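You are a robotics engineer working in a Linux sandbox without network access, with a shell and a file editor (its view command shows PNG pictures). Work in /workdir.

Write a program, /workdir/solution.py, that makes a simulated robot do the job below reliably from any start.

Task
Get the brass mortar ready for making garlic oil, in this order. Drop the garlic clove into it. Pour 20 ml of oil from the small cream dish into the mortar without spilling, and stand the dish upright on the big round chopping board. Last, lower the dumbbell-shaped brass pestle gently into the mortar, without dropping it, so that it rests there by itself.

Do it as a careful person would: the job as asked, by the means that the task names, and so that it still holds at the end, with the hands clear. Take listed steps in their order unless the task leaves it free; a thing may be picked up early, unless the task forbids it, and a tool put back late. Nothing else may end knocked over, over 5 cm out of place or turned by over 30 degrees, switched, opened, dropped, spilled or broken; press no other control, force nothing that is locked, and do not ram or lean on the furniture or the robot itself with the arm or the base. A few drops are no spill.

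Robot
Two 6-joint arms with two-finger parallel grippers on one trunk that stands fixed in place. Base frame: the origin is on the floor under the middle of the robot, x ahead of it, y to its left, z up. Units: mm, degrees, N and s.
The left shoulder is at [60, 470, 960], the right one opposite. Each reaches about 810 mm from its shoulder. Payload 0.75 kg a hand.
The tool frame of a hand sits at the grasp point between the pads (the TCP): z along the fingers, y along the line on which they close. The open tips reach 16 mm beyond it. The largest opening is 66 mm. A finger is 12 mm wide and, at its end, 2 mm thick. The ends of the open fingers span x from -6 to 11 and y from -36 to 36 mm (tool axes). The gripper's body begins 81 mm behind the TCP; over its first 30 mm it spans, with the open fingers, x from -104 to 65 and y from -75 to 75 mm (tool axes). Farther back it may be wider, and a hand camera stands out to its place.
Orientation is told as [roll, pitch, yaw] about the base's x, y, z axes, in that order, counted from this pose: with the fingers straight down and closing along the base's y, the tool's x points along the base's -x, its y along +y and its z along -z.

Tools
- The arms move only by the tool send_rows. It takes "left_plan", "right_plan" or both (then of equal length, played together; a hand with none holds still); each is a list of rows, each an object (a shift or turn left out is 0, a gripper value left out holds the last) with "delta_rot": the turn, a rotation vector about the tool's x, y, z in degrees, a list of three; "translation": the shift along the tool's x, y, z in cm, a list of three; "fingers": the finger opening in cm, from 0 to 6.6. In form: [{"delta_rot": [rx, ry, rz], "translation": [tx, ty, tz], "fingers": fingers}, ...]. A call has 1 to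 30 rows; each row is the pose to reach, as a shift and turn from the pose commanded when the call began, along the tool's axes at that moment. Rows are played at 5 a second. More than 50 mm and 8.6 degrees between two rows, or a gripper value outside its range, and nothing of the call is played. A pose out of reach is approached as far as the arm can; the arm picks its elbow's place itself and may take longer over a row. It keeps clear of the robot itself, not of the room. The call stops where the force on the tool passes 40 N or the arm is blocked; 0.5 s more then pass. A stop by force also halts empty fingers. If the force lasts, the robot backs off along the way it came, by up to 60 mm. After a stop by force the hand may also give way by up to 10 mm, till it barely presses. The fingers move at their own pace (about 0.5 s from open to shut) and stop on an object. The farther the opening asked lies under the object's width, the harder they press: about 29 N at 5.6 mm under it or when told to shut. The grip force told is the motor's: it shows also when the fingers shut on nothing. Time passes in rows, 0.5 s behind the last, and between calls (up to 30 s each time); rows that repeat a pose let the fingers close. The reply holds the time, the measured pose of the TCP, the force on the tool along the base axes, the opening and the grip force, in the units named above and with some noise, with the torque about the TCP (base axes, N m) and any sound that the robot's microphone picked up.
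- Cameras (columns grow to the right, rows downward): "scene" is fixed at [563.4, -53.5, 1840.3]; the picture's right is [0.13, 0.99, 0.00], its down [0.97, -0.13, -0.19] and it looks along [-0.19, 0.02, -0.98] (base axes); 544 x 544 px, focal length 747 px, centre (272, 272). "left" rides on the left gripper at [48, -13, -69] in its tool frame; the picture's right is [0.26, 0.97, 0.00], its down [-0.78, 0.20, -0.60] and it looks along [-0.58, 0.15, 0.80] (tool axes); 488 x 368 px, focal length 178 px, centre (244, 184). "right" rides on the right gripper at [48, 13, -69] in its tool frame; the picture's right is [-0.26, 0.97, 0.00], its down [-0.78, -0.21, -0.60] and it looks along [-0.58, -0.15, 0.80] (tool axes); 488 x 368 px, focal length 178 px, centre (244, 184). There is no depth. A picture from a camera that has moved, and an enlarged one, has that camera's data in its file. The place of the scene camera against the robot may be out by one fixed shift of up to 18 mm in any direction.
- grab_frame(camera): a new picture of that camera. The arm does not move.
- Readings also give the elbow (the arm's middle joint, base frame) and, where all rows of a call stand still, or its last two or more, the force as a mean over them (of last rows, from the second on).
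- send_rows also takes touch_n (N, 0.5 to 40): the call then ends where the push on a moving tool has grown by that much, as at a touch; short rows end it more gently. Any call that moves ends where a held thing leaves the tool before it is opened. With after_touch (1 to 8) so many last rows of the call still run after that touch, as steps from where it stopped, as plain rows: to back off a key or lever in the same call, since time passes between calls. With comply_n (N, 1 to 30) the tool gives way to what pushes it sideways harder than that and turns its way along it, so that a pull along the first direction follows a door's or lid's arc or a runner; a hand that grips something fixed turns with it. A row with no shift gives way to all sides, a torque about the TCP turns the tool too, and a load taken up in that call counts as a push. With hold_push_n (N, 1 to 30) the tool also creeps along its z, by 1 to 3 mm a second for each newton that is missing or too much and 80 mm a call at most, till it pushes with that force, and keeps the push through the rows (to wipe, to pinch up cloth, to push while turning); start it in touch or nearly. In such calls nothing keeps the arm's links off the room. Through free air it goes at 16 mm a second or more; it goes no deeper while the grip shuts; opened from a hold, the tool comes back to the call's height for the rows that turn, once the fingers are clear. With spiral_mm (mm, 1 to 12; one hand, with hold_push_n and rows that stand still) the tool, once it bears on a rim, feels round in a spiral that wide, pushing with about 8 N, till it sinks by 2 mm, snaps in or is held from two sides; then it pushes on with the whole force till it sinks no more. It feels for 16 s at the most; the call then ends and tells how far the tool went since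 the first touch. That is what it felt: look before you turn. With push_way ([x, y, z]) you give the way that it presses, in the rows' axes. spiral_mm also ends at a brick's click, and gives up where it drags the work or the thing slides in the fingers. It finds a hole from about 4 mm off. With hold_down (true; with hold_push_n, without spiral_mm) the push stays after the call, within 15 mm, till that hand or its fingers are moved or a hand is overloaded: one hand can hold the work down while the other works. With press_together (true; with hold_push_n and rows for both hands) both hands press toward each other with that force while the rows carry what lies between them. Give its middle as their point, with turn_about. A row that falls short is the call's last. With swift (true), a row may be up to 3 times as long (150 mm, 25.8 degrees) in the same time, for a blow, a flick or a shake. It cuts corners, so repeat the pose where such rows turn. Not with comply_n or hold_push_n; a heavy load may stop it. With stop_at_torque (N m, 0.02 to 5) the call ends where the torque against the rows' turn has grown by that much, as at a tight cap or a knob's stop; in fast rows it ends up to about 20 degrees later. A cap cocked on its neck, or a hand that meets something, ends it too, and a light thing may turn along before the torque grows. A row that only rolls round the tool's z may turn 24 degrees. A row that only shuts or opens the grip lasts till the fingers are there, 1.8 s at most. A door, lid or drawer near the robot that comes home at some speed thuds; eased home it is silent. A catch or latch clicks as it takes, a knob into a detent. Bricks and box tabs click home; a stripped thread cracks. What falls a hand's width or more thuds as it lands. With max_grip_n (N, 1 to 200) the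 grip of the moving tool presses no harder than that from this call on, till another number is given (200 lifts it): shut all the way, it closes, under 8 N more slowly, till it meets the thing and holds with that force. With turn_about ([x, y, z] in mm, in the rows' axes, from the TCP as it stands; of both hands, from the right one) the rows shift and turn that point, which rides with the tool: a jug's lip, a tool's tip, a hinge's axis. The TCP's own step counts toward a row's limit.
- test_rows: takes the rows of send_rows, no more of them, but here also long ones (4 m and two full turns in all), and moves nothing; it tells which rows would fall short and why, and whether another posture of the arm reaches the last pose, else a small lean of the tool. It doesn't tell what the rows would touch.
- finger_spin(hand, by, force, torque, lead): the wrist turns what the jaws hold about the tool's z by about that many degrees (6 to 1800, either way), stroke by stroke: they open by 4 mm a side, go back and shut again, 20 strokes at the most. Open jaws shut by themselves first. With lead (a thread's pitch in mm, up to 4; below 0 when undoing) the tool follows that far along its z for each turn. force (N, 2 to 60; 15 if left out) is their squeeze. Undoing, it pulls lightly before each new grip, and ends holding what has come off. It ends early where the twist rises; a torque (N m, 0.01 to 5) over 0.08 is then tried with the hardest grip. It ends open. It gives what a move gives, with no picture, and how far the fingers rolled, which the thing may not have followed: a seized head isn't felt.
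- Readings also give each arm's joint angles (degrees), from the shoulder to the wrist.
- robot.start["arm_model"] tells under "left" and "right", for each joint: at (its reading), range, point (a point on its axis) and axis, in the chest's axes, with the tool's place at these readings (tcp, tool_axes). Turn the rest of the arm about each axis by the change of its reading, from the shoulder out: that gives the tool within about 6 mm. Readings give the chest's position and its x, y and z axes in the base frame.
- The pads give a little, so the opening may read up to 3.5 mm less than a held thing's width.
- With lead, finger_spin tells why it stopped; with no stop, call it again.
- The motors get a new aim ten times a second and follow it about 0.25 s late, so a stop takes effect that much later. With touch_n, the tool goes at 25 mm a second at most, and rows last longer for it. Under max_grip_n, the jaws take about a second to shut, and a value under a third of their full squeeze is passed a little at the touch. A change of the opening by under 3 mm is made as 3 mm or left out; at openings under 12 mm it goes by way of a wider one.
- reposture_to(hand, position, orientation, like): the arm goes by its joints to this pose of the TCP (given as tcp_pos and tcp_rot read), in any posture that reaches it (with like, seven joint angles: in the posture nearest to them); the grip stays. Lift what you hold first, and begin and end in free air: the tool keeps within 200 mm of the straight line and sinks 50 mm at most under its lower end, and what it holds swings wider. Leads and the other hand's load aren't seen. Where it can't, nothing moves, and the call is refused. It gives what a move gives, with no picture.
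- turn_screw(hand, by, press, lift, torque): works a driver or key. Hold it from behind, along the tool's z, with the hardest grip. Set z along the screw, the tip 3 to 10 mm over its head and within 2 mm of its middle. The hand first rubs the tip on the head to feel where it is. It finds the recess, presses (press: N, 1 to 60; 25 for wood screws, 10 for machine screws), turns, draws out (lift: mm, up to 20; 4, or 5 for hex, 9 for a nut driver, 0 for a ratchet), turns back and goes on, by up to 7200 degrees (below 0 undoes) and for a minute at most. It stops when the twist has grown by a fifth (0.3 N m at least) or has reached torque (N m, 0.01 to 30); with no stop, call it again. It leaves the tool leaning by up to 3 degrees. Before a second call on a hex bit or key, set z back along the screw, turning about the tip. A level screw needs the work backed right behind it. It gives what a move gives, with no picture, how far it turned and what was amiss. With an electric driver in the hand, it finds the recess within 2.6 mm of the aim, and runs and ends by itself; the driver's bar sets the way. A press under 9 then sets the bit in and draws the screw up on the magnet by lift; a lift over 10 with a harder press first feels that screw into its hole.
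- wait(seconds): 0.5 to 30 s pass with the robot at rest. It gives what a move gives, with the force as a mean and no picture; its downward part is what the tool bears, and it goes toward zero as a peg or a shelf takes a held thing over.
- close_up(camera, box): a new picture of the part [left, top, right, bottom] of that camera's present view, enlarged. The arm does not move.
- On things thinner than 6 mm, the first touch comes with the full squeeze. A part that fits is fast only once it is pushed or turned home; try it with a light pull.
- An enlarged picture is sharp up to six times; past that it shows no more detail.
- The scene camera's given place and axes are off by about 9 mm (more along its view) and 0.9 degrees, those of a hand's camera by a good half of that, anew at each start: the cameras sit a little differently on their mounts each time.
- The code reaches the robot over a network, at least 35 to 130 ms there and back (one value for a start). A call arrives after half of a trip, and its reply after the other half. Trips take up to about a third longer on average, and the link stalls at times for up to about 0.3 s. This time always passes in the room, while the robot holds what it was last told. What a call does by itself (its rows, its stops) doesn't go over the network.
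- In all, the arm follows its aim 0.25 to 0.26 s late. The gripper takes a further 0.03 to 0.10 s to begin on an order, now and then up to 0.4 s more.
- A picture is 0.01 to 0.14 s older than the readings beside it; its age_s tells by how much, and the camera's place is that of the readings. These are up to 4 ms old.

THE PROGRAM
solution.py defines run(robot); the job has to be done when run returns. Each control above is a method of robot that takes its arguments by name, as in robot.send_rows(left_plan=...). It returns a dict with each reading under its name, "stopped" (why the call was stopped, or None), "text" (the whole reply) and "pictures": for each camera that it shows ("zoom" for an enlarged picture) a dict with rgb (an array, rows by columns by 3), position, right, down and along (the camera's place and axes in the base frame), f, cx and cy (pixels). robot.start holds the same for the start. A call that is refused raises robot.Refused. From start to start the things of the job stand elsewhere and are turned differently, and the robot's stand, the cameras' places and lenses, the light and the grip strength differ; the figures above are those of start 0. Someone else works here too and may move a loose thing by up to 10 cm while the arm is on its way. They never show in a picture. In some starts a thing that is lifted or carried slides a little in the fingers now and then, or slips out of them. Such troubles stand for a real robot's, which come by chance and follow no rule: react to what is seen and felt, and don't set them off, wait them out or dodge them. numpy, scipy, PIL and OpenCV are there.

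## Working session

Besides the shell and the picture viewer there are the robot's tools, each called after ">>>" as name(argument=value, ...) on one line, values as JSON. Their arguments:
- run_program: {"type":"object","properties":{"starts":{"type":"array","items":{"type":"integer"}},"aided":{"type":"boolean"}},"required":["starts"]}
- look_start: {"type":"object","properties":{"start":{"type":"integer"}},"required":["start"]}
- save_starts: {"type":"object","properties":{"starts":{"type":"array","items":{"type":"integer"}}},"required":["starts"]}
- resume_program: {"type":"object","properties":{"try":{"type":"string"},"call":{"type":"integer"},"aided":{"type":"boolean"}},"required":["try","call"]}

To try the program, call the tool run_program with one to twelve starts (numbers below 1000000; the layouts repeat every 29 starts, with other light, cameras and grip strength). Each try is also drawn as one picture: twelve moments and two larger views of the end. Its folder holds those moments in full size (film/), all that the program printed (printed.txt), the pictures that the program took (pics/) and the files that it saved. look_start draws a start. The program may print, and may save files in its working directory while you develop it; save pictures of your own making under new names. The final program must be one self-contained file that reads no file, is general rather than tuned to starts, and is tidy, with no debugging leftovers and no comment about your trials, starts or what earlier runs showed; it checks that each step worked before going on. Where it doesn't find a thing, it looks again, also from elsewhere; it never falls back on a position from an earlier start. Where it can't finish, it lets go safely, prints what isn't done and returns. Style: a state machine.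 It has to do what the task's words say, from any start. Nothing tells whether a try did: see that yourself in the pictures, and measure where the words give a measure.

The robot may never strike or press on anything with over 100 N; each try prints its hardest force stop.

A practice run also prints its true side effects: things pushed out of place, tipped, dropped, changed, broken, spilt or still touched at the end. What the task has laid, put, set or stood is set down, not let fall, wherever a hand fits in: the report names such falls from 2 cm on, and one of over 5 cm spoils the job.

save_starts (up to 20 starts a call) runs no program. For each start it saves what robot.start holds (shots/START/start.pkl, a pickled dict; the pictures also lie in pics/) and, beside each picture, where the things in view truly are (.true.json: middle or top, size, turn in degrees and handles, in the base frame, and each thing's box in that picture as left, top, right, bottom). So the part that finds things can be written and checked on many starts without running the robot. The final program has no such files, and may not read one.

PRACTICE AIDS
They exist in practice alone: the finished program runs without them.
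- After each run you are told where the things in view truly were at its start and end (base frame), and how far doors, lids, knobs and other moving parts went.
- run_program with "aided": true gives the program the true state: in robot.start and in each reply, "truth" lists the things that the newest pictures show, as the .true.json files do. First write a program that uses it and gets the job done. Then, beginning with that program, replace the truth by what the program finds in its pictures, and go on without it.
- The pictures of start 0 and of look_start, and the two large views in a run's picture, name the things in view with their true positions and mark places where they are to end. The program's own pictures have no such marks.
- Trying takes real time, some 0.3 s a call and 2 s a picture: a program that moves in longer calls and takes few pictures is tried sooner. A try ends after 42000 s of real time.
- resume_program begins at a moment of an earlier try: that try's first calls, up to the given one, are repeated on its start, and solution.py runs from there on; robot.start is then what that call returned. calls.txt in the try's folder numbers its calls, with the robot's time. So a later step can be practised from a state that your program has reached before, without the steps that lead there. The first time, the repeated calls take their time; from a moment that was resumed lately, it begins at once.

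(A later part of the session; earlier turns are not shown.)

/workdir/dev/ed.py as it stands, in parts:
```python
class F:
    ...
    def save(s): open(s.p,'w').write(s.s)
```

>>> run_program(starts=[116035,118968,121903,124840,127770,130678,133615,136547,139483,142398,145347,148250])

```text
start 116035: the program ran to its end; ended at 287 s after 199 calls; force stops 2, the hardest at 40 N; side effects: none; picture: runs/033_start116035/film.png
truly, at the start (base frame, mm): garlic clove middle [483.0, 165.0, 874.0], turned -88.0 degrees; brass mortar middle [545.0, 45.0, 905.0], turned -90.0 degrees; oil dish middle [534.0, -119.0, 867.0], turned 104.0 degrees; chopping board middle [585.0, 135.0, 858.0], turned -90.0 degrees; pestle middle [655.0, -100.0, 934.0], turned -90.0 degrees; dish rag middle [479.0, -296.0, 868.0], its own corners [[519.0, -229.0, 854.0], [484.0, -316.0, 853.0], [414.0, -348.0, 826.0], [410.0, -204.0, 844.0]], 32% lying open
truly, at the end (base frame, mm): garlic clove middle [570.0, 61.0, 891.0], turned -57.0 degrees; brass mortar middle [545.0, 45.0, 905.0], turned -90.0 degrees; oil dish middle [442.0, 123.0, 883.0], turned 137.0 degrees; chopping board middle [585.0, 135.0, 858.0], turned -90.0 degrees; pestle middle [507.0, 27.0, 949.0], turned -63.0 degrees; spice jar middle [463.0, -528.0, 1280.0], turned -118.0 degrees; chilli squeeze bottle middle [505.0, -398.0, 955.0], turned -90.0 degrees; dish rag middle [479.0, -296.0, 868.0], its own corners [[519.0, -229.0, 854.0], [484.0, -316.0, 853.0], [414.0, -348.0, 826.0], [410.0, -204.0, 844.0]], 32% lying open; freezer door middle [337.0, -715.0, 1005.0], turned to 0.0 degrees (shut 0.0, open 110.0); water jug middle [695.0, -372.0, 1015.0], turned -90.0 degrees
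truly, parts that move: cabinet drawer slides from 0 (shut) to 260 (open) mm: 0 at the start, 0 to 0 on the way, 0 at the end; tall cabinet door turns from 0 (shut) to 88 (open) degrees: 0 at the start, 0 to 0 on the way, 0 at the end; freezer door turns from 0 (shut) to 110 (open) degrees: 0 at the start, 0 to 0 on the way, 0 at the end
Could not lower the pestle into the mortar: the right arm met too much force or was blocked.
Could not lower the pestle into the mortar: the right arm met too much force or was blocked.
Done: the mortar holds the clove, 18.7 ml of oil and the pestle.

start 118968: the program ran to its end; ended at 250 s after 186 calls; force stops 0; side effects: none; picture: runs/033_start118968/film.png
truly, at the start (base frame, mm): garlic clove middle [483.0, 115.0, 874.0], turned -88.0 degrees; brass mortar middle [545.0, -5.0, 905.0], turned -90.0 degrees; oil dish middle [503.0, -169.0, 867.0], turned 5.0 degrees; chopping board middle [585.0, 85.0, 858.0], turned -90.0 degrees; pestle middle [655.0, -150.0, 934.0], turned -90.0 degrees; dish rag middle [479.0, -346.0, 868.0], its own corners [[519.0, -279.0, 854.0], [484.0, -366.0, 853.0], [414.0, -398.0, 826.0], [410.0, -254.0, 844.0]], 32% lying open
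truly, at the end (base frame, mm): garlic clove middle [523.0, 3.0, 890.0], turned -96.0 degrees; brass mortar middle [545.0, -5.0, 905.0], turned -90.0 degrees; oil dish middle [467.0, 102.0, 883.0], turned 42.0 degrees; chopping board middle [585.0, 85.0, 858.0], turned -90.0 degrees; pestle middle [563.0, -8.0, 966.0], turned -76.0 degrees; chilli squeeze bottle middle [505.0, -448.0, 955.0], turned -90.0 degrees; dish rag middle [479.0, -346.0, 868.0], its own corners [[519.0, -279.0, 854.0], [484.0, -366.0, 853.0], [414.0, -398.0, 826.0], [410.0, -254.0, 844.0]], 32% lying open; spice jar middle [515.0, -546.0, 1278.0], turned -115.0 degrees; water jug middle [695.0, -422.0, 1015.0], turned -90.0 degrees; freezer door middle [337.0, -765.0, 1005.0], turned to 0.0 degrees (shut 0.0, open 110.0)
truly, parts that move: cabinet drawer slides from 0 (shut) to 260 (open) mm: 0 at the start, 0 to 0 on the way, 0 at the end; tall cabinet door turns from 0 (shut) to 88 (open) degrees: 0 at the start, 0 to 0 on the way, 0 at the end; freezer door turns from 0 (shut) to 110 (open) degrees: 0 at the start, 0 to 0 on the way, 0 at the end
Done: the mortar holds the clove, 20.4 ml of oil and the pestle.

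start 121903: the program ran to its end; ended at 252 s after 187 calls; force stops 0; side effects: none; picture: runs/033_start121903/film.png
truly, at the start (base frame, mm): garlic clove middle [433.0, 65.0, 874.0], turned -88.0 degrees; brass mortar middle [495.0, -55.0, 905.0], turned -90.0 degrees; oil dish middle [508.0, -228.0, 867.0], turned 72.0 degrees; chopping board middle [535.0, 35.0, 858.0], turned -90.0 degrees; pestle middle [605.0, -200.0, 934.0], turned -90.0 degrees; dish rag middle [429.0, -396.0, 868.0], its own corners [[469.0, -329.0, 854.0], [434.0, -416.0, 853.0], [364.0, -448.0, 826.0], [360.0, -304.0, 844.0]], 32% lying open; chilli squeeze bottle middle [455.0, -498.0, 955.0], turned -90.0 degrees
truly, at the end (base frame, mm): garlic clove middle [524.0, -58.0, 890.0], turned -95.0 degrees; brass mortar middle [495.0, -55.0, 905.0], turned -90.0 degrees; oil dish middle [441.0, 83.0, 883.0], turned 82.0 degrees; chopping board middle [535.0, 35.0, 858.0], turned -90.0 degrees; pestle middle [493.0, -50.0, 966.0], turned -72.0 degrees; chilli squeeze bottle middle [455.0, -498.0, 955.0], turned -90.0 degrees; dish rag middle [429.0, -396.0, 868.0], its own corners [[469.0, -329.0, 854.0], [434.0, -416.0, 853.0], [364.0, -448.0, 826.0], [360.0, -304.0, 844.0]], 32% lying open; water jug middle [645.0, -472.0, 1015.0], turned -90.0 degrees; sink colander middle [525.0, 622.0, 818.0], turned -90.0 degrees; storage jar middle [605.0, -635.0, 1292.0], turned -90.0 degrees
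truly, parts that move: cabinet drawer slides from 0 (shut) to 260 (open) mm: 0 at the start, 0 to 0 on the way, 0 at the end; tall cabinet door turns from 0 (shut) to 88 (open) degrees: 0 at the start, 0 to 0 on the way, 0 at the end; sink tap knob turns from 0 (shut) to 120 (open) degrees: 0 at the start, 0 to 0 on the way, 0 at the end
Done: the mortar holds the clove, 20.8 ml of oil and the pestle.

start 124840: the program ran to its end; ended at 238 s after 186 calls; force stops 0; side effects: none; picture: runs/033_start124840/film.png
truly, at the start (base frame, mm): garlic clove middle [383.0, 15.0, 874.0], turned -88.0 degrees; brass mortar middle [445.0, -105.0, 905.0], turned -90.0 degrees; oil dish middle [420.0, -275.0, 867.0], turned 104.0 degrees; chopping board middle [485.0, -15.0, 858.0], turned -90.0 degrees; pestle middle [555.0, -250.0, 934.0], turned -90.0 degrees; sink tap knob middle [623.0, 415.0, 1172.0], turned to 0.0 degrees (shut 0.0, open 120.0); dish rag middle [379.0, -446.0, 868.0], its own corners [[419.0, -379.0, 854.0], [384.0, -466.0, 853.0], [314.0, -498.0, 826.0], [310.0, -354.0, 844.0]], 32% lying open; sink colander middle [475.0, 572.0, 818.0], turned -90.0 degrees; chilli squeeze bottle middle [405.0, -548.0, 955.0], turned -90.0 degrees; sink scraper middle [528.0, 296.0, 859.0], turned -88.0 degrees
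truly, at the end (base frame, mm): garlic clove middle [432.0, -101.0, 890.0], turned 84.0 degrees; brass mortar middle [445.0, -105.0, 905.0], turned -90.0 degrees; oil dish middle [376.0, 10.0, 883.0], turned 113.0 degrees; chopping board middle [485.0, -15.0, 858.0], turned -90.0 degrees; pestle middle [461.0, -97.0, 966.0], turned -71.0 degrees; dish rag middle [379.0, -446.0, 868.0], its own corners [[419.0, -379.0, 854.0], [384.0, -466.0, 853.0], [314.0, -498.0, 826.0], [310.0, -354.0, 844.0]], 32% lying open; chilli squeeze bottle middle [405.0, -548.0, 955.0], turned -90.0 degrees; spice jar middle [363.0, -678.0, 1280.0], turned -118.0 degrees; water jug middle [595.0, -522.0, 1015.0], turned -90.0 degrees; sink scraper middle [528.0, 296.0, 859.0], turned -88.0 degrees; spice jar lid middle [363.0, -678.0, 1327.0], turned -118.0 degrees; sink colander middle [475.0, 572.0, 818.0], turned -90.0 degrees; spice jar lid middle [342.0, -740.0, 1323.0], turned -132.0 degrees; dish soap bottle middle [682.0, 332.0, 957.0], turned -40.0 degrees
truly, parts that move: sink tap knob turns from 0 (shut) to 120 (open) degrees: 0 at the start, 0 to 0 on the way, 0 at the end; cabinet drawer slides from 0 (shut) to 260 (open) mm: 0 at the start, 0 to 0 on the way, 0 at the end; tall cabinet door turns from 0 (shut) to 88 (open) degrees: 0 at the start, 0 to 0 on the way, 0 at the end
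Done: the mortar holds the clove, 19.2 ml of oil and the pestle.

start 127770: the program ran to its end; ended at 244 s after 190 calls; force stops 0; side effects: none; picture: runs/033_start127770/film.png
truly, at the start (base frame, mm): garlic clove middle [383.0, 15.0, 874.0], turned -88.0 degrees; brass mortar middle [445.0, -105.0, 905.0], turned -90.0 degrees; oil dish middle [418.0, -278.0, 867.0], turned 72.0 degrees; chopping board middle [485.0, -15.0, 858.0], turned -90.0 degrees; pestle middle [555.0, -250.0, 934.0], turned -90.0 degrees; dish rag middle [379.0, -446.0, 868.0], its own corners [[419.0, -379.0, 854.0], [384.0, -466.0, 853.0], [314.0, -498.0, 826.0], [310.0, -354.0, 844.0]], 32% lying open; chilli squeeze bottle middle [405.0, -548.0, 955.0], turned -90.0 degrees
truly, at the end (base frame, mm): garlic clove middle [452.0, -83.0, 890.0], turned 40.0 degrees; brass mortar middle [445.0, -105.0, 905.0], turned -90.0 degrees; oil dish middle [391.0, 12.0, 883.0], turned 76.0 degrees; chopping board middle [485.0, -15.0, 858.0], turned -90.0 degrees; pestle middle [455.0, -120.0, 966.0], turned -72.0 degrees; dish rag middle [379.0, -446.0, 868.0], its own corners [[419.0, -379.0, 854.0], [384.0, -466.0, 853.0], [314.0, -498.0, 826.0], [310.0, -354.0, 844.0]], 32% lying open; chilli squeeze bottle middle [405.0, -548.0, 955.0], turned -90.0 degrees; sink scraper middle [528.0, 296.0, 859.0], turned -88.0 degrees; water jug middle [595.0, -522.0, 1015.0], turned -90.0 degrees; sink colander middle [475.0, 572.0, 818.0], turned -90.0 degrees; storage jar middle [555.0, -685.0, 1292.0], turned -90.0 degrees
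truly, parts that move: cabinet drawer slides from 0 (shut) to 260 (open) mm: 0 at the start, 0 to 0 on the way, 0 at the end; tall cabinet door turns from 0 (shut) to 88 (open) degrees: 0 at the start, 0 to 0 on the way, 0 at the end; sink tap knob turns from 0 (shut) to 120 (open) degrees: 0 at the start, 0 to 0 on the way, 0 at the end
Done: the mortar holds the clove, 20.0 ml of oil and the pestle.

start 130678: the program ran to its end; ended at 237 s after 175 calls; force stops 0; side effects: none; picture: runs/033_start130678/film.png
truly, at the start (base frame, mm): garlic clove middle [433.0, 65.0, 874.0], turned -88.0 degrees; brass mortar middle [495.0, -55.0, 905.0], turned -90.0 degrees; oil dish middle [433.0, -213.0, 867.0], turned -10.0 degrees; chopping board middle [535.0, 35.0, 858.0], turned -90.0 degrees; pestle middle [605.0, -200.0, 934.0], turned -90.0 degrees; dish rag middle [429.0, -396.0, 868.0], its own corners [[469.0, -329.0, 854.0], [434.0, -416.0, 853.0], [364.0, -448.0, 826.0], [360.0, -304.0, 844.0]], 32% lying open; chilli squeeze bottle middle [455.0, -498.0, 955.0], turned -90.0 degrees
truly, at the end (base frame, mm): garlic clove middle [479.0, -43.0, 890.0], turned 159.0 degrees; brass mortar middle [495.0, -55.0, 905.0], turned -90.0 degrees; oil dish middle [447.0, 77.0, 883.0], turned -16.0 degrees; chopping board middle [535.0, 35.0, 858.0], turned -90.0 degrees; pestle middle [510.0, -65.0, 966.0], turned -74.0 degrees; chilli squeeze bottle middle [455.0, -498.0, 955.0], turned -90.0 degrees; dish rag middle [429.0, -396.0, 868.0], its own corners [[469.0, -329.0, 854.0], [434.0, -416.0, 853.0], [364.0, -448.0, 826.0], [360.0, -304.0, 844.0]], 32% lying open; water jug middle [645.0, -472.0, 1015.0], turned -90.0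 degrees; sink colander middle [525.0, 622.0, 818.0], turned -90.0 degrees; storage jar middle [605.0, -635.0, 1292.0], turned -90.0 degrees
truly, parts that move: cabinet drawer slides from 0 (shut) to 260 (open) mm: 0 at the start, 0 to 0 on the way, 0 at the end; tall cabinet door turns from 0 (shut) to 88 (open) degrees: 0 at the start, 0 to 0 on the way, 0 at the end; sink tap knob turns from 0 (shut) to 120 (open) degrees: 0 at the start, 0 to 0 on the way, 0 at the end
Done: the mortar holds the clove, 19.0 ml of oil and the pestle.

start 133615: the program ran to its end; ended at 255 s after 195 calls; force stops 0; side effects: none; picture: runs/033_start133615/film.png
truly, at the start (base frame, mm): garlic clove middle [433.0, 65.0, 874.0], turned -88.0 degrees; brass mortar middle [495.0, -55.0, 905.0], turned -90.0 degrees; oil dish middle [580.0, -289.0, 867.0], turned -171.0 degrees; chopping board middle [535.0, 35.0, 858.0], turned -90.0 degrees; pestle middle [605.0, -200.0, 934.0], turned -90.0 degrees; dish rag middle [429.0, -396.0, 868.0], its own corners [[469.0, -329.0, 854.0], [434.0, -416.0, 853.0], [364.0, -448.0, 826.0], [360.0, -304.0, 844.0]], 32% lying open; chilli squeeze bottle middle [455.0, -498.0, 955.0], turned -90.0 degrees
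truly, at the end (base frame, mm): garlic clove middle [495.0, -81.0, 890.0], turned -157.0 degrees; brass mortar middle [495.0, -55.0, 905.0], turned -90.0 degrees; oil dish middle [444.0, 84.0, 883.0], turned -131.0 degrees; chopping board middle [535.0, 35.0, 858.0], turned -90.0 degrees; pestle middle [503.0, -39.0, 966.0], turned -72.0 degrees; chilli squeeze bottle middle [455.0, -498.0, 955.0], turned -90.0 degrees; dish rag middle [429.0, -396.0, 868.0], its own corners [[469.0, -329.0, 854.0], [434.0, -416.0, 853.0], [364.0, -448.0, 826.0], [360.0, -304.0, 844.0]], 32% lying open; spice jar middle [413.0, -628.0, 1280.0], turned -118.0 degrees; sink tap knob middle [673.0, 465.0, 1172.0], turned to 0.0 degrees (shut 0.0, open 120.0); sink scraper middle [578.0, 346.0, 859.0], turned -88.0 degrees; water jug middle [645.0, -472.0, 1015.0], turned -90.0 degrees; storage jar middle [605.0, -635.0, 1292.0], turned -90.0 degrees
truly, parts that move: cabinet drawer slides from 0 (shut) to 260 (open) mm: 0 at the start, 0 to 0 on the way, 0 at the end; tall cabinet door turns from 0 (shut) to 88 (open) degrees: 0 at the start, 0 to 0 on the way, 0 at the end; sink tap knob turns from 0 (shut) to 120 (open) degrees: 0 at the start, 0 to 0 on the way, 0 at the end
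Done: the mortar holds the clove, 19.8 ml of oil and the pestle.

start 136547: the program ran to its end; ended at 234 s after 182 calls; force stops 0; side effects: none; picture: runs/033_start136547/film.png
truly, at the start (base frame, mm): garlic clove middle [483.0, 65.0, 874.0], turned -88.0 degrees; brass mortar middle [545.0, -55.0, 905.0], turned -90.0 degrees; oil dish middle [547.0, -238.0, 867.0], turned 85.0 degrees; chopping board middle [585.0, 35.0, 858.0], turned -90.0 degrees; pestle middle [655.0, -200.0, 934.0], turned -90.0 degrees; dish rag middle [479.0, -396.0, 868.0], its own corners [[519.0, -329.0, 854.0], [484.0, -416.0, 853.0], [414.0, -448.0, 826.0], [410.0, -304.0, 844.0]], 32% lying open; chilli squeeze bottle middle [505.0, -498.0, 955.0], turned -90.0 degrees; sink tap knob middle [723.0, 465.0, 1172.0], turned to 0.0 degrees (shut 0.0, open 120.0)
truly, at the end (base frame, mm): garlic clove middle [541.0, -72.0, 890.0], turned -37.0 degrees; brass mortar middle [545.0, -55.0, 905.0], turned -90.0 degrees; oil dish middle [490.0, 80.0, 883.0], turned 99.0 degrees; chopping board middle [585.0, 35.0, 858.0], turned -90.0 degrees; pestle middle [562.0, -51.0, 966.0], turned -75.0 degrees; chilli squeeze bottle middle [505.0, -498.0, 955.0], turned -90.0 degrees; dish rag middle [479.0, -396.0, 868.0], its own corners [[519.0, -329.0, 854.0], [484.0, -416.0, 853.0], [414.0, -448.0, 826.0], [410.0, -304.0, 844.0]], 32% lying open; spice jar middle [463.0, -628.0, 1280.0], turned -118.0 degrees; spice jar middle [515.0, -596.0, 1278.0], turned -115.0 degrees; spice jar lid middle [463.0, -628.0, 1327.0], turned -118.0 degrees; water jug middle [695.0, -472.0, 1015.0], turned -90.0 degrees
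truly, parts that move: sink tap knob turns from 0 (shut) to 120 (open) degrees: 0 at the start, 0 to 0 on the way, 0 at the end; cabinet drawer slides from 0 (shut) to 260 (open) mm: 0 at the start, 0 to 0 on the way, 0 at the end; tall cabinet door turns from 0 (shut) to 88 (open) degrees: 0 at the start, 0 to 0 on the way, 0 at the end
Done: the mortar holds the clove, 19.4 ml of oil and the pestle.

start 139483: the program ran to its end; ended at 250 s after 191 calls; force stops 0; side effects: none; picture: runs/033_start139483/film.png
truly, at the start (base frame, mm): garlic clove middle [483.0, 65.0, 874.0], turned -88.0 degrees; brass mortar middle [545.0, -55.0, 905.0], turned -90.0 degrees; oil dish middle [518.0, -211.0, 867.0], turned -168.0 degrees; chopping board middle [585.0, 35.0, 858.0], turned -90.0 degrees; pestle middle [655.0, -200.0, 934.0], turned -90.0 degrees; dish rag middle [479.0, -396.0, 868.0], its own corners [[519.0, -329.0, 854.0], [484.0, -416.0, 853.0], [414.0, -448.0, 826.0], [410.0, -304.0, 844.0]], 32% lying open
truly, at the end (base frame, mm): garlic clove middle [562.0, -68.0, 890.0], turned 81.0 degrees; brass mortar middle [545.0, -55.0, 905.0], turned -90.0 degrees; oil dish middle [508.0, 71.0, 883.0], turned -139.0 degrees; chopping board middle [585.0, 35.0, 858.0], turned -90.0 degrees; pestle middle [539.0, -48.0, 966.0], turned -73.0 degrees; chilli squeeze bottle middle [505.0, -498.0, 955.0], turned -90.0 degrees; dish rag middle [479.0, -396.0, 868.0], its own corners [[519.0, -329.0, 854.0], [484.0, -416.0, 853.0], [414.0, -448.0, 826.0], [410.0, -304.0, 844.0]], 32% lying open; spice jar middle [515.0, -596.0, 1278.0], turned -115.0 degrees; spice jar lid middle [515.0, -596.0, 1323.0], turned -115.0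 degrees; sink scraper middle [628.0, 346.0, 859.0], turned -88.0 degrees; water jug middle [695.0, -472.0, 1015.0], turned -90.0 degrees
truly, parts that move: cabinet drawer slides from 0 (shut) to 260 (open) mm: 0 at the start, 0 to 0 on the way, 0 at the end; tall cabinet door turns from 0 (shut) to 88 (open) degrees: 0 at the start, 0 to 0 on the way, 0 at the end
Done: the mortar holds the clove, 21.8 ml of oil and the pestle.

start 142398: the program ran to its end; ended at 267 s after 200 calls; force stops 0; side effects: none; picture: runs/033_start142398/film.png
truly, at the start (base frame, mm): garlic clove middle [433.0, 65.0, 874.0], turned -88.0 degrees; brass mortar middle [495.0, -55.0, 905.0], turned -90.0 degrees; oil dish middle [488.0, -223.0, 867.0], turned -105.0 degrees; chopping board middle [535.0, 35.0, 858.0], turned -90.0 degrees; pestle middle [605.0, -200.0, 934.0], turned -90.0 degrees; dish rag middle [429.0, -396.0, 868.0], its own corners [[469.0, -329.0, 854.0], [434.0, -416.0, 853.0], [364.0, -448.0, 826.0], [360.0, -304.0, 844.0]], 32% lying open; chilli squeeze bottle middle [455.0, -498.0, 955.0], turned -90.0 degrees
truly, at the end (base frame, mm): garlic clove middle [485.0, -63.0, 891.0], turned 140.0 degrees; brass mortar middle [495.0, -55.0, 905.0], turned -90.0 degrees; oil dish middle [456.0, 85.0, 883.0], turned -94.0 degrees; chopping board middle [535.0, 35.0, 858.0], turned -90.0 degrees; pestle middle [510.0, -48.0, 966.0], turned -73.0 degrees; chilli squeeze bottle middle [455.0, -498.0, 955.0], turned -90.0 degrees; dish rag middle [429.0, -396.0, 868.0], its own corners [[469.0, -329.0, 854.0], [434.0, -416.0, 853.0], [364.0, -448.0, 826.0], [360.0, -304.0, 844.0]], 32% lying open; water jug middle [645.0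, -472.0, 1015.0], turned -90.0 degrees
truly, parts that move: cabinet drawer slides from 0 (shut) to 260 (open) mm: 0 at the start, 0 to 0 on the way, 0 at the end; tall cabinet door turns from 0 (shut) to 88 (open) degrees: 0 at the start, 0 to 0 on the way, 0 at the end; sink tap knob turns from 0 (shut) to 120 (open) degrees: 0 at the start, 0 to 0 on the way, 0 at the end
Done: the mortar holds the clove, 19.4 ml of oil and the pestle.

start 145347: the program ran to its end; ended at 282 s after 212 calls; force stops 0; side effects: none; picture: runs/033_start145347/film.png
truly, at the start (base frame, mm): garlic clove middle [483.0, 115.0, 874.0], turned -88.0 degrees; brass mortar middle [545.0, -5.0, 905.0], turned -90.0 degrees; oil dish middle [612.0, -244.0, 867.0], turned -170.0 degrees; chopping board middle [585.0, 85.0, 858.0], turned -90.0 degrees; pestle middle [655.0, -150.0, 934.0], turned -90.0 degrees; dish rag middle [479.0, -346.0, 868.0], its own corners [[519.0, -279.0, 854.0], [484.0, -366.0, 853.0], [414.0, -398.0, 826.0], [410.0, -254.0, 844.0]], 32% lying open; chilli squeeze bottle middle [505.0, -448.0, 955.0], turned -90.0 degrees
truly, at the end (base frame, mm): garlic clove middle [520.0, -19.0, 891.0], turned 114.0 degrees; brass mortar middle [545.0, -5.0, 905.0], turned -90.0 degrees; oil dish middle [471.0, 106.0, 883.0], turned -121.0 degrees; chopping board middle [585.0, 85.0, 858.0], turned -90.0 degrees; pestle middle [563.0, -4.0, 966.0], turned -76.0 degrees; chilli squeeze bottle middle [505.0, -448.0, 955.0], turned -90.0 degrees; dish rag middle [479.0, -346.0, 868.0], its own corners [[519.0, -279.0, 854.0], [484.0, -366.0, 853.0], [414.0, -398.0, 826.0], [410.0, -254.0, 844.0]], 32% lying open; spice jar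 middle [515.0, -546.0, 1278.0], turned -115.0 degrees; spice jar lid middle [515.0, -546.0, 1323.0], turned -115.0 degrees; spice jar middle [570.0, -583.0, 1284.0], turned -110.0 degrees; spice jar lid middle [522.0, -622.0, 1327.0], turned -120.0 degrees; water jug middle [695.0, -422.0, 1015.0], turned -90.0 degrees; freezer door middle [337.0, -765.0, 1005.0], turned to 0.0 degrees (shut 0.0, open 110.0); sink scraper middle [628.0, 396.0, 859.0], turned -88.0 degrees
truly, parts that move: cabinet drawer slides from 0 (shut) to 260 (open) mm: 0 at the start, 0 to 0 on the way, 0 at the end; tall cabinet door turns from 0 (shut) to 88 (open) degrees: 0 at the start, 0 to 0 on the way, 0 at the end; freezer door turns from 0 (shut) to 110 (open) degrees: 0 at the start, 0 to 0 on the way, 0 at the end
Done: the mortar holds the clove, 20.2 ml of oil and the pestle.

start 148250: the program ran to its end; ended at 224 s after 175 calls; force stops 0; side effects: none; picture: runs/033_start148250/film.png
truly, at the start (base frame, mm): garlic clove middle [483.0, 65.0, 874.0], turned -88.0 degrees; brass mortar middle [545.0, -55.0, 905.0], turned -90.0 degrees; oil dish middle [487.0, -228.0, 867.0], turned -161.0 degrees; chopping board middle [585.0, 35.0, 858.0], turned -90.0 degrees; pestle middle [655.0, -200.0, 934.0], turned -90.0 degrees; dish rag middle [479.0, -396.0, 868.0], its own corners [[519.0, -329.0, 854.0], [484.0, -416.0, 853.0], [414.0, -448.0, 826.0], [410.0, -304.0, 844.0]], 32% lying open; chilli squeeze bottle middle [505.0, -498.0, 955.0], turned -90.0 degrees
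truly, at the end (base frame, mm): garlic clove middle [557.0, -77.0, 890.0], turned 86.0 degrees; brass mortar middle [545.0, -55.0, 905.0], turned -90.0 degrees; oil dish middle [501.0, 74.0, 883.0], turned -154.0 degrees; chopping board middle [585.0, 35.0, 858.0], turned -90.0 degrees; pestle middle [541.0, -47.0, 966.0], turned -72.0 degrees; chilli squeeze bottle middle [505.0, -498.0, 955.0], turned -90.0 degrees; dish rag middle [479.0, -396.0, 868.0], its own corners [[519.0, -329.0, 854.0], [484.0, -416.0, 853.0], [414.0, -448.0, 826.0], [410.0, -304.0, 844.0]], 32% lying open; spice jar middle [463.0, -628.0, 1280.0], turned -118.0 degrees; sink scraper middle [628.0, 346.0, 859.0], turned -88.0 degrees; sink tap knob middle [723.0, 465.0, 1172.0], turned to 0.0 degrees (shut 0.0, open 120.0); water jug middle [695.0, -472.0, 1015.0], turned -90.0 degrees
truly, parts that move: cabinet drawer slides from 0 (shut) to 260 (open) mm: 0 at the start, 0 to 0 on the way, 0 at the end; tall cabinet door turns from 0 (shut) to 88 (open) degrees: 0 at the start, 0 to 0 on the way, 0 at the end; sink tap knob turns from 0 (shut) to 120 (open) degrees: 0 at the start, 0 to 0 on the way, 0 at the end
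Done: the mortar holds the clove, 19.5 ml of oil and the pestle.
```

View /workdir/runs/033_start116035/film.png

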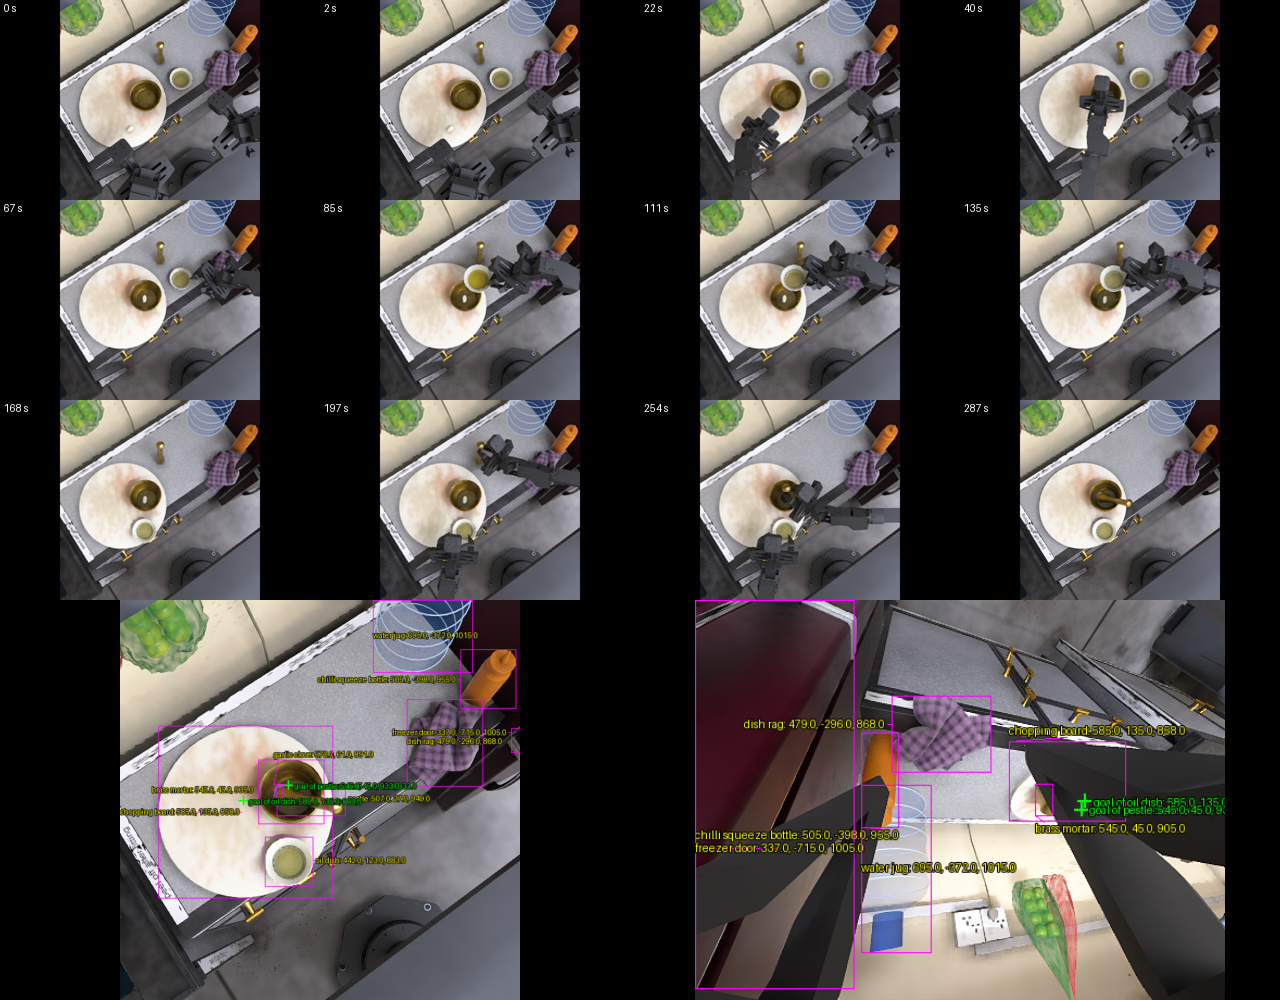

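```bash
cd /workdir; cmp solution.py dev/solution_033.py && echo same; ls runs/033_start116035 runs/033_start116035/film; tail -48 runs/033_start116035/calls.txt | cut -c1-230
```

```text
same
runs/033_start116035:
calls.txt
film
film.png
pics
printed.txt
solution.py

runs/033_start116035/film:
00_0s.png
01_2s.png
02_22s.png
03_40s.png
04_67s.png
05_85s.png
06_111s.png
07_135s.png
08_168s.png
09_197s.png
10_254s.png
11_287s.png
152 189.6 s send_rows
153 190.6 s send_rows
154 191.3 s send_rows
155 191.4 s close_up
156 195.6 s send_rows
157 197.1 s send_rows
158 197.2 s grab_frame
159 197.3 s close_up
160 199.2 s send_rows
161 200.7 s send_rows
162 200.8 s grab_frame
163 201.0 s close_up
164 203.4 s send_rows
165 205.8 s send_rows
166 209.0 s send_rows
167 212.4 s send_rows
168 212.5 s grab_frame
169 212.7 s close_up
170 216.3 s send_rows
171 219.9 s send_rows
172 223.5 s send_rows
173 226.3 s send_rows
174 232.9 s send_rows
175 238.1 s send_rows
176 238.2 s grab_frame
177 238.4 s close_up
178 238.5 s close_up
179 243.0 s send_rows
180 243.1 s grab_frame
181 243.2 s close_up
182 243.4 s close_up
183 249.7 s send_rows
184 253.9 s send_rows
185 256.3 s send_rows
186 257.7 s send_rows
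187 264.3 s send_rows
188 270.7 s send_rows
189 270.8 s grab_frame
190 271.0 s close_up
191 271.1 s grab_frame
192 271.3 s close_up
193 271.4 s close_up
194 272.8 s grab_frame
195 272.9 s close_up
196 273.1 s close_up
197 281.0 s send_rows
198 283.6 s send_rows
199 286.6 s send_rows
```

```bash
cd /workdir && cmp solution.py dev/solution_033.py && echo same && python3 -m py_compile solution.py && wc -l solution.py && grep -nE "open\(|imwrite|imread|pickle|truth|np\.load|\.save" solution.py; ls; ls -d */033_* 033_* 2>/dev/null
```

```text
same
1452 solution.py
__pycache__
build.sh
dev
pics
runs
shots
solution.py
src
start0
runs/033_start116035
runs/033_start118968
runs/033_start121903
runs/033_start124840
runs/033_start127770
runs/033_start130678
runs/033_start133615
runs/033_start136547
runs/033_start139483
runs/033_start142398
runs/033_start145347
runs/033_start148250
```

```bash
cd /workdir/runs && ls 033_start118968 033_start118968/film && for d in 033_*; do echo "== $d"; tail -n 12 $d/printed.txt | cut -c1-260; done
```

```text
033_start118968:
calls.txt
film
film.png
pics
printed.txt
solution.py

033_start118968/film:
00_0s.png
01_2s.png
02_17s.png
03_42s.png
04_65s.png
05_83s.png
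06_102s.png
07_124s.png
08_146s.png
09_187s.png
10_221s.png
11_250s.png
== 033_start116035
Could not lower the pestle into the mortar: the right arm met too much force or was blocked.
Could not lower the pestle into the mortar: the right arm met too much force or was blocked.
Done: the mortar holds the clove, 18.7 ml of oil and the pestle.
== 033_start118968
Done: the mortar holds the clove, 20.4 ml of oil and the pestle.
== 033_start121903
Done: the mortar holds the clove, 20.8 ml of oil and the pestle.
== 033_start124840
Done: the mortar holds the clove, 19.2 ml of oil and the pestle.
== 033_start127770
Done: the mortar holds the clove, 20.0 ml of oil and the pestle.
== 033_start130678
Done: the mortar holds the clove, 19.0 ml of oil and the pestle.
== 033_start133615
Done: the mortar holds the clove, 19.8 ml of oil and the pestle.
== 033_start136547
Done: the mortar holds the clove, 19.4 ml of oil and the pestle.
== 033_start139483
Done: the mortar holds the clove, 21.8 ml of oil and the pestle.
== 033_start142398
Done: the mortar holds the clove, 19.4 ml of oil and the pestle.
== 033_start145347
Done: the mortar holds the clove, 20.2 ml of oil and the pestle.
== 033_start148250
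Done: the mortar holds the clove, 19.5 ml of oil and the pestle.
```

```bash
cd /workdir/runs && python3 -c "
from PIL import Image
import glob
for f in sorted(glob.glob('033_*/film.png')): print(f, Image.open(f).size)
"
```

```text
033_start116035/film.png (1280, 1000)
033_start118968/film.png (1280, 1000)
033_start121903/film.png (1280, 1000)
033_start124840/film.png (1280, 1000)
033_start127770/film.png (1280, 1000)
033_start130678/film.png (1280, 1000)
033_start133615/film.png (1280, 1000)
033_start136547/film.png (1280, 1000)
033_start139483/film.png (1280, 1000)
033_start142398/film.png (1280, 1000)
033_start145347/film.png (1280, 1000)
033_start148250/film.png (1280, 1000)
```

```bash
cd /workdir/runs && python3 -c "
from PIL import Image, ImageDraw
import glob
fs=sorted(glob.glob('033_*/film.png'))[1:]
for k in range(3):
    part=fs[4*k:4*k+4]
    sheet=Image.new('RGB',(1920,800),'white')
    for i,f in enumerate(part):
        im=Image.open(f).convert('RGB').crop((0,480,1280,1000)).resize((960,390),Image.LANCZOS)
        ImageDraw.Draw(im).text((400,375),f.split('/')[0],fill=(255,0,0))
        sheet.paste(im,(960*(i%2),400*(i//2)))
    sheet.save('/workdir/dev/ends_033_%d.png'%k)
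"
```

```text
(no output)
```

View /workdir/runs/033_start118968/film.png

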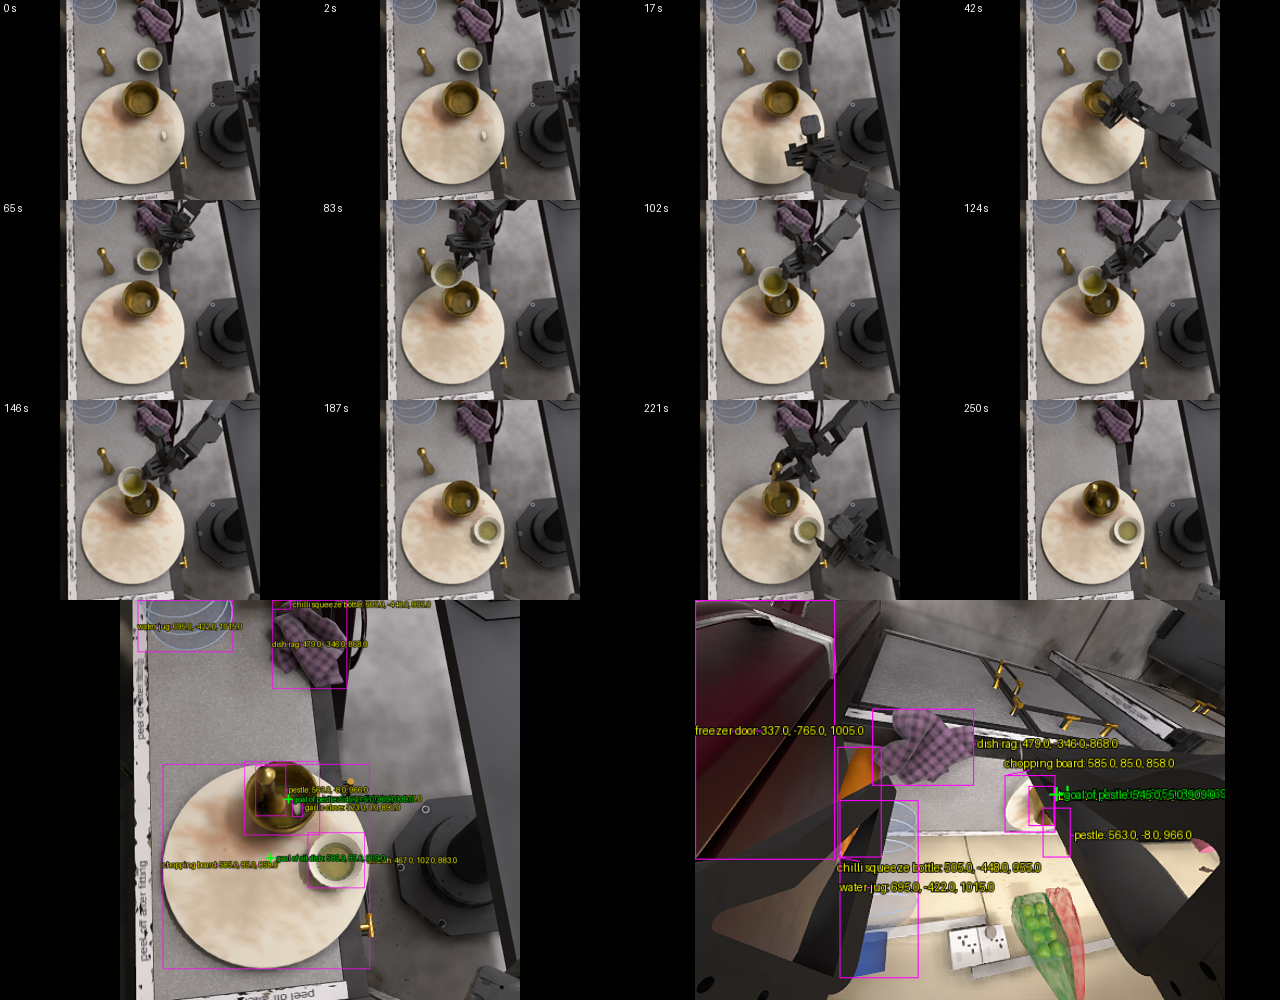

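```bash
cd /workdir/runs && python3 -c "
from PIL import Image, ImageDraw
import glob
ds=sorted(glob.glob('033_*'))
sheet=Image.new('RGB',(1760,1320),'white')
for i,d in enumerate(ds):
    f=sorted(glob.glob(d+'/film/*.png'))[-1]
    im=Image.open(f).convert('RGB').resize((440,440),Image.LANCZOS)
    ImageDraw.Draw(im).text((5,5),d,fill=(255,0,0))
    sheet.paste(im,(440*(i%4),440*(i//4)))
sheet.save('/workdir/dev/ends_033.png')
"
```

```text
(no output)
```

View /workdir/dev/ends_033.png

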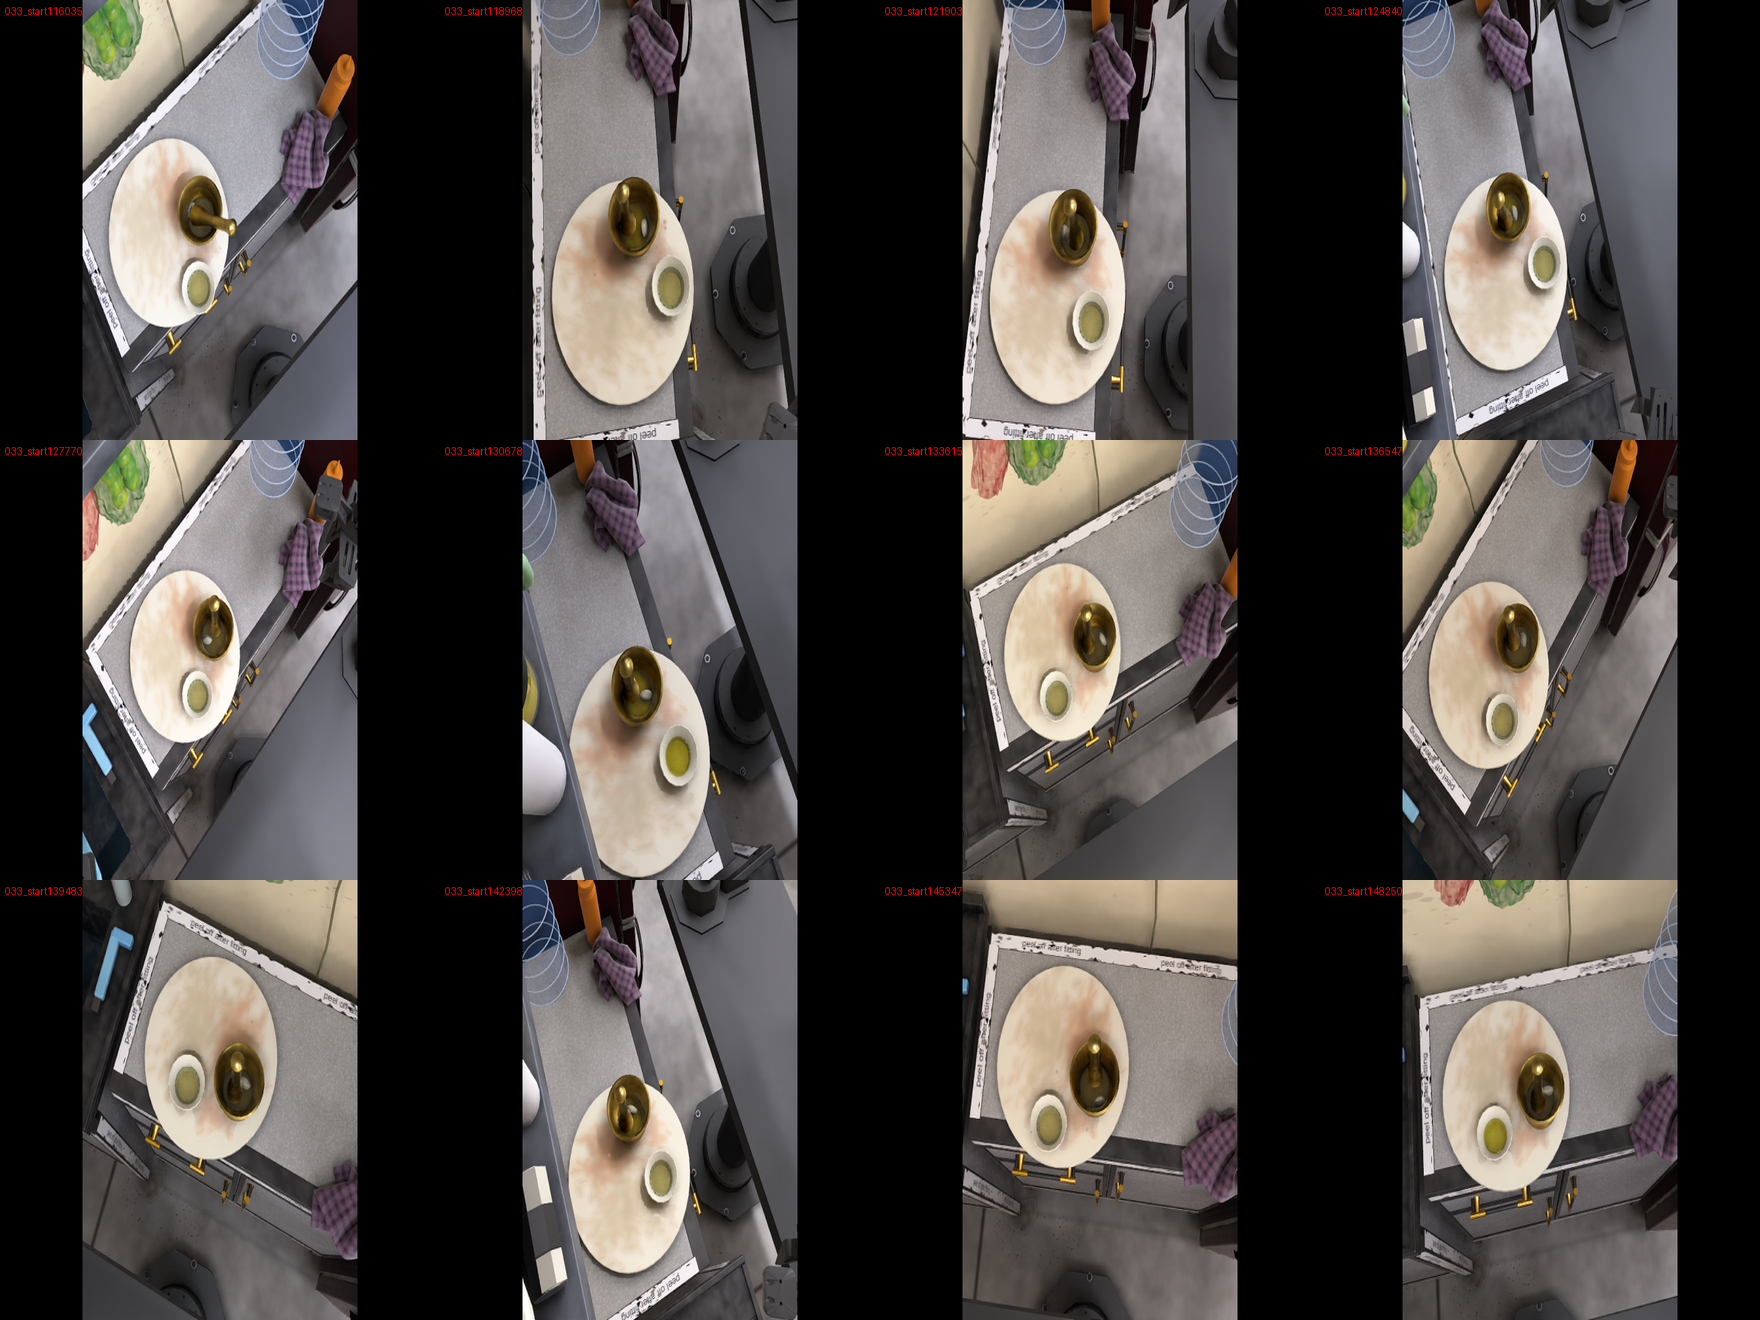

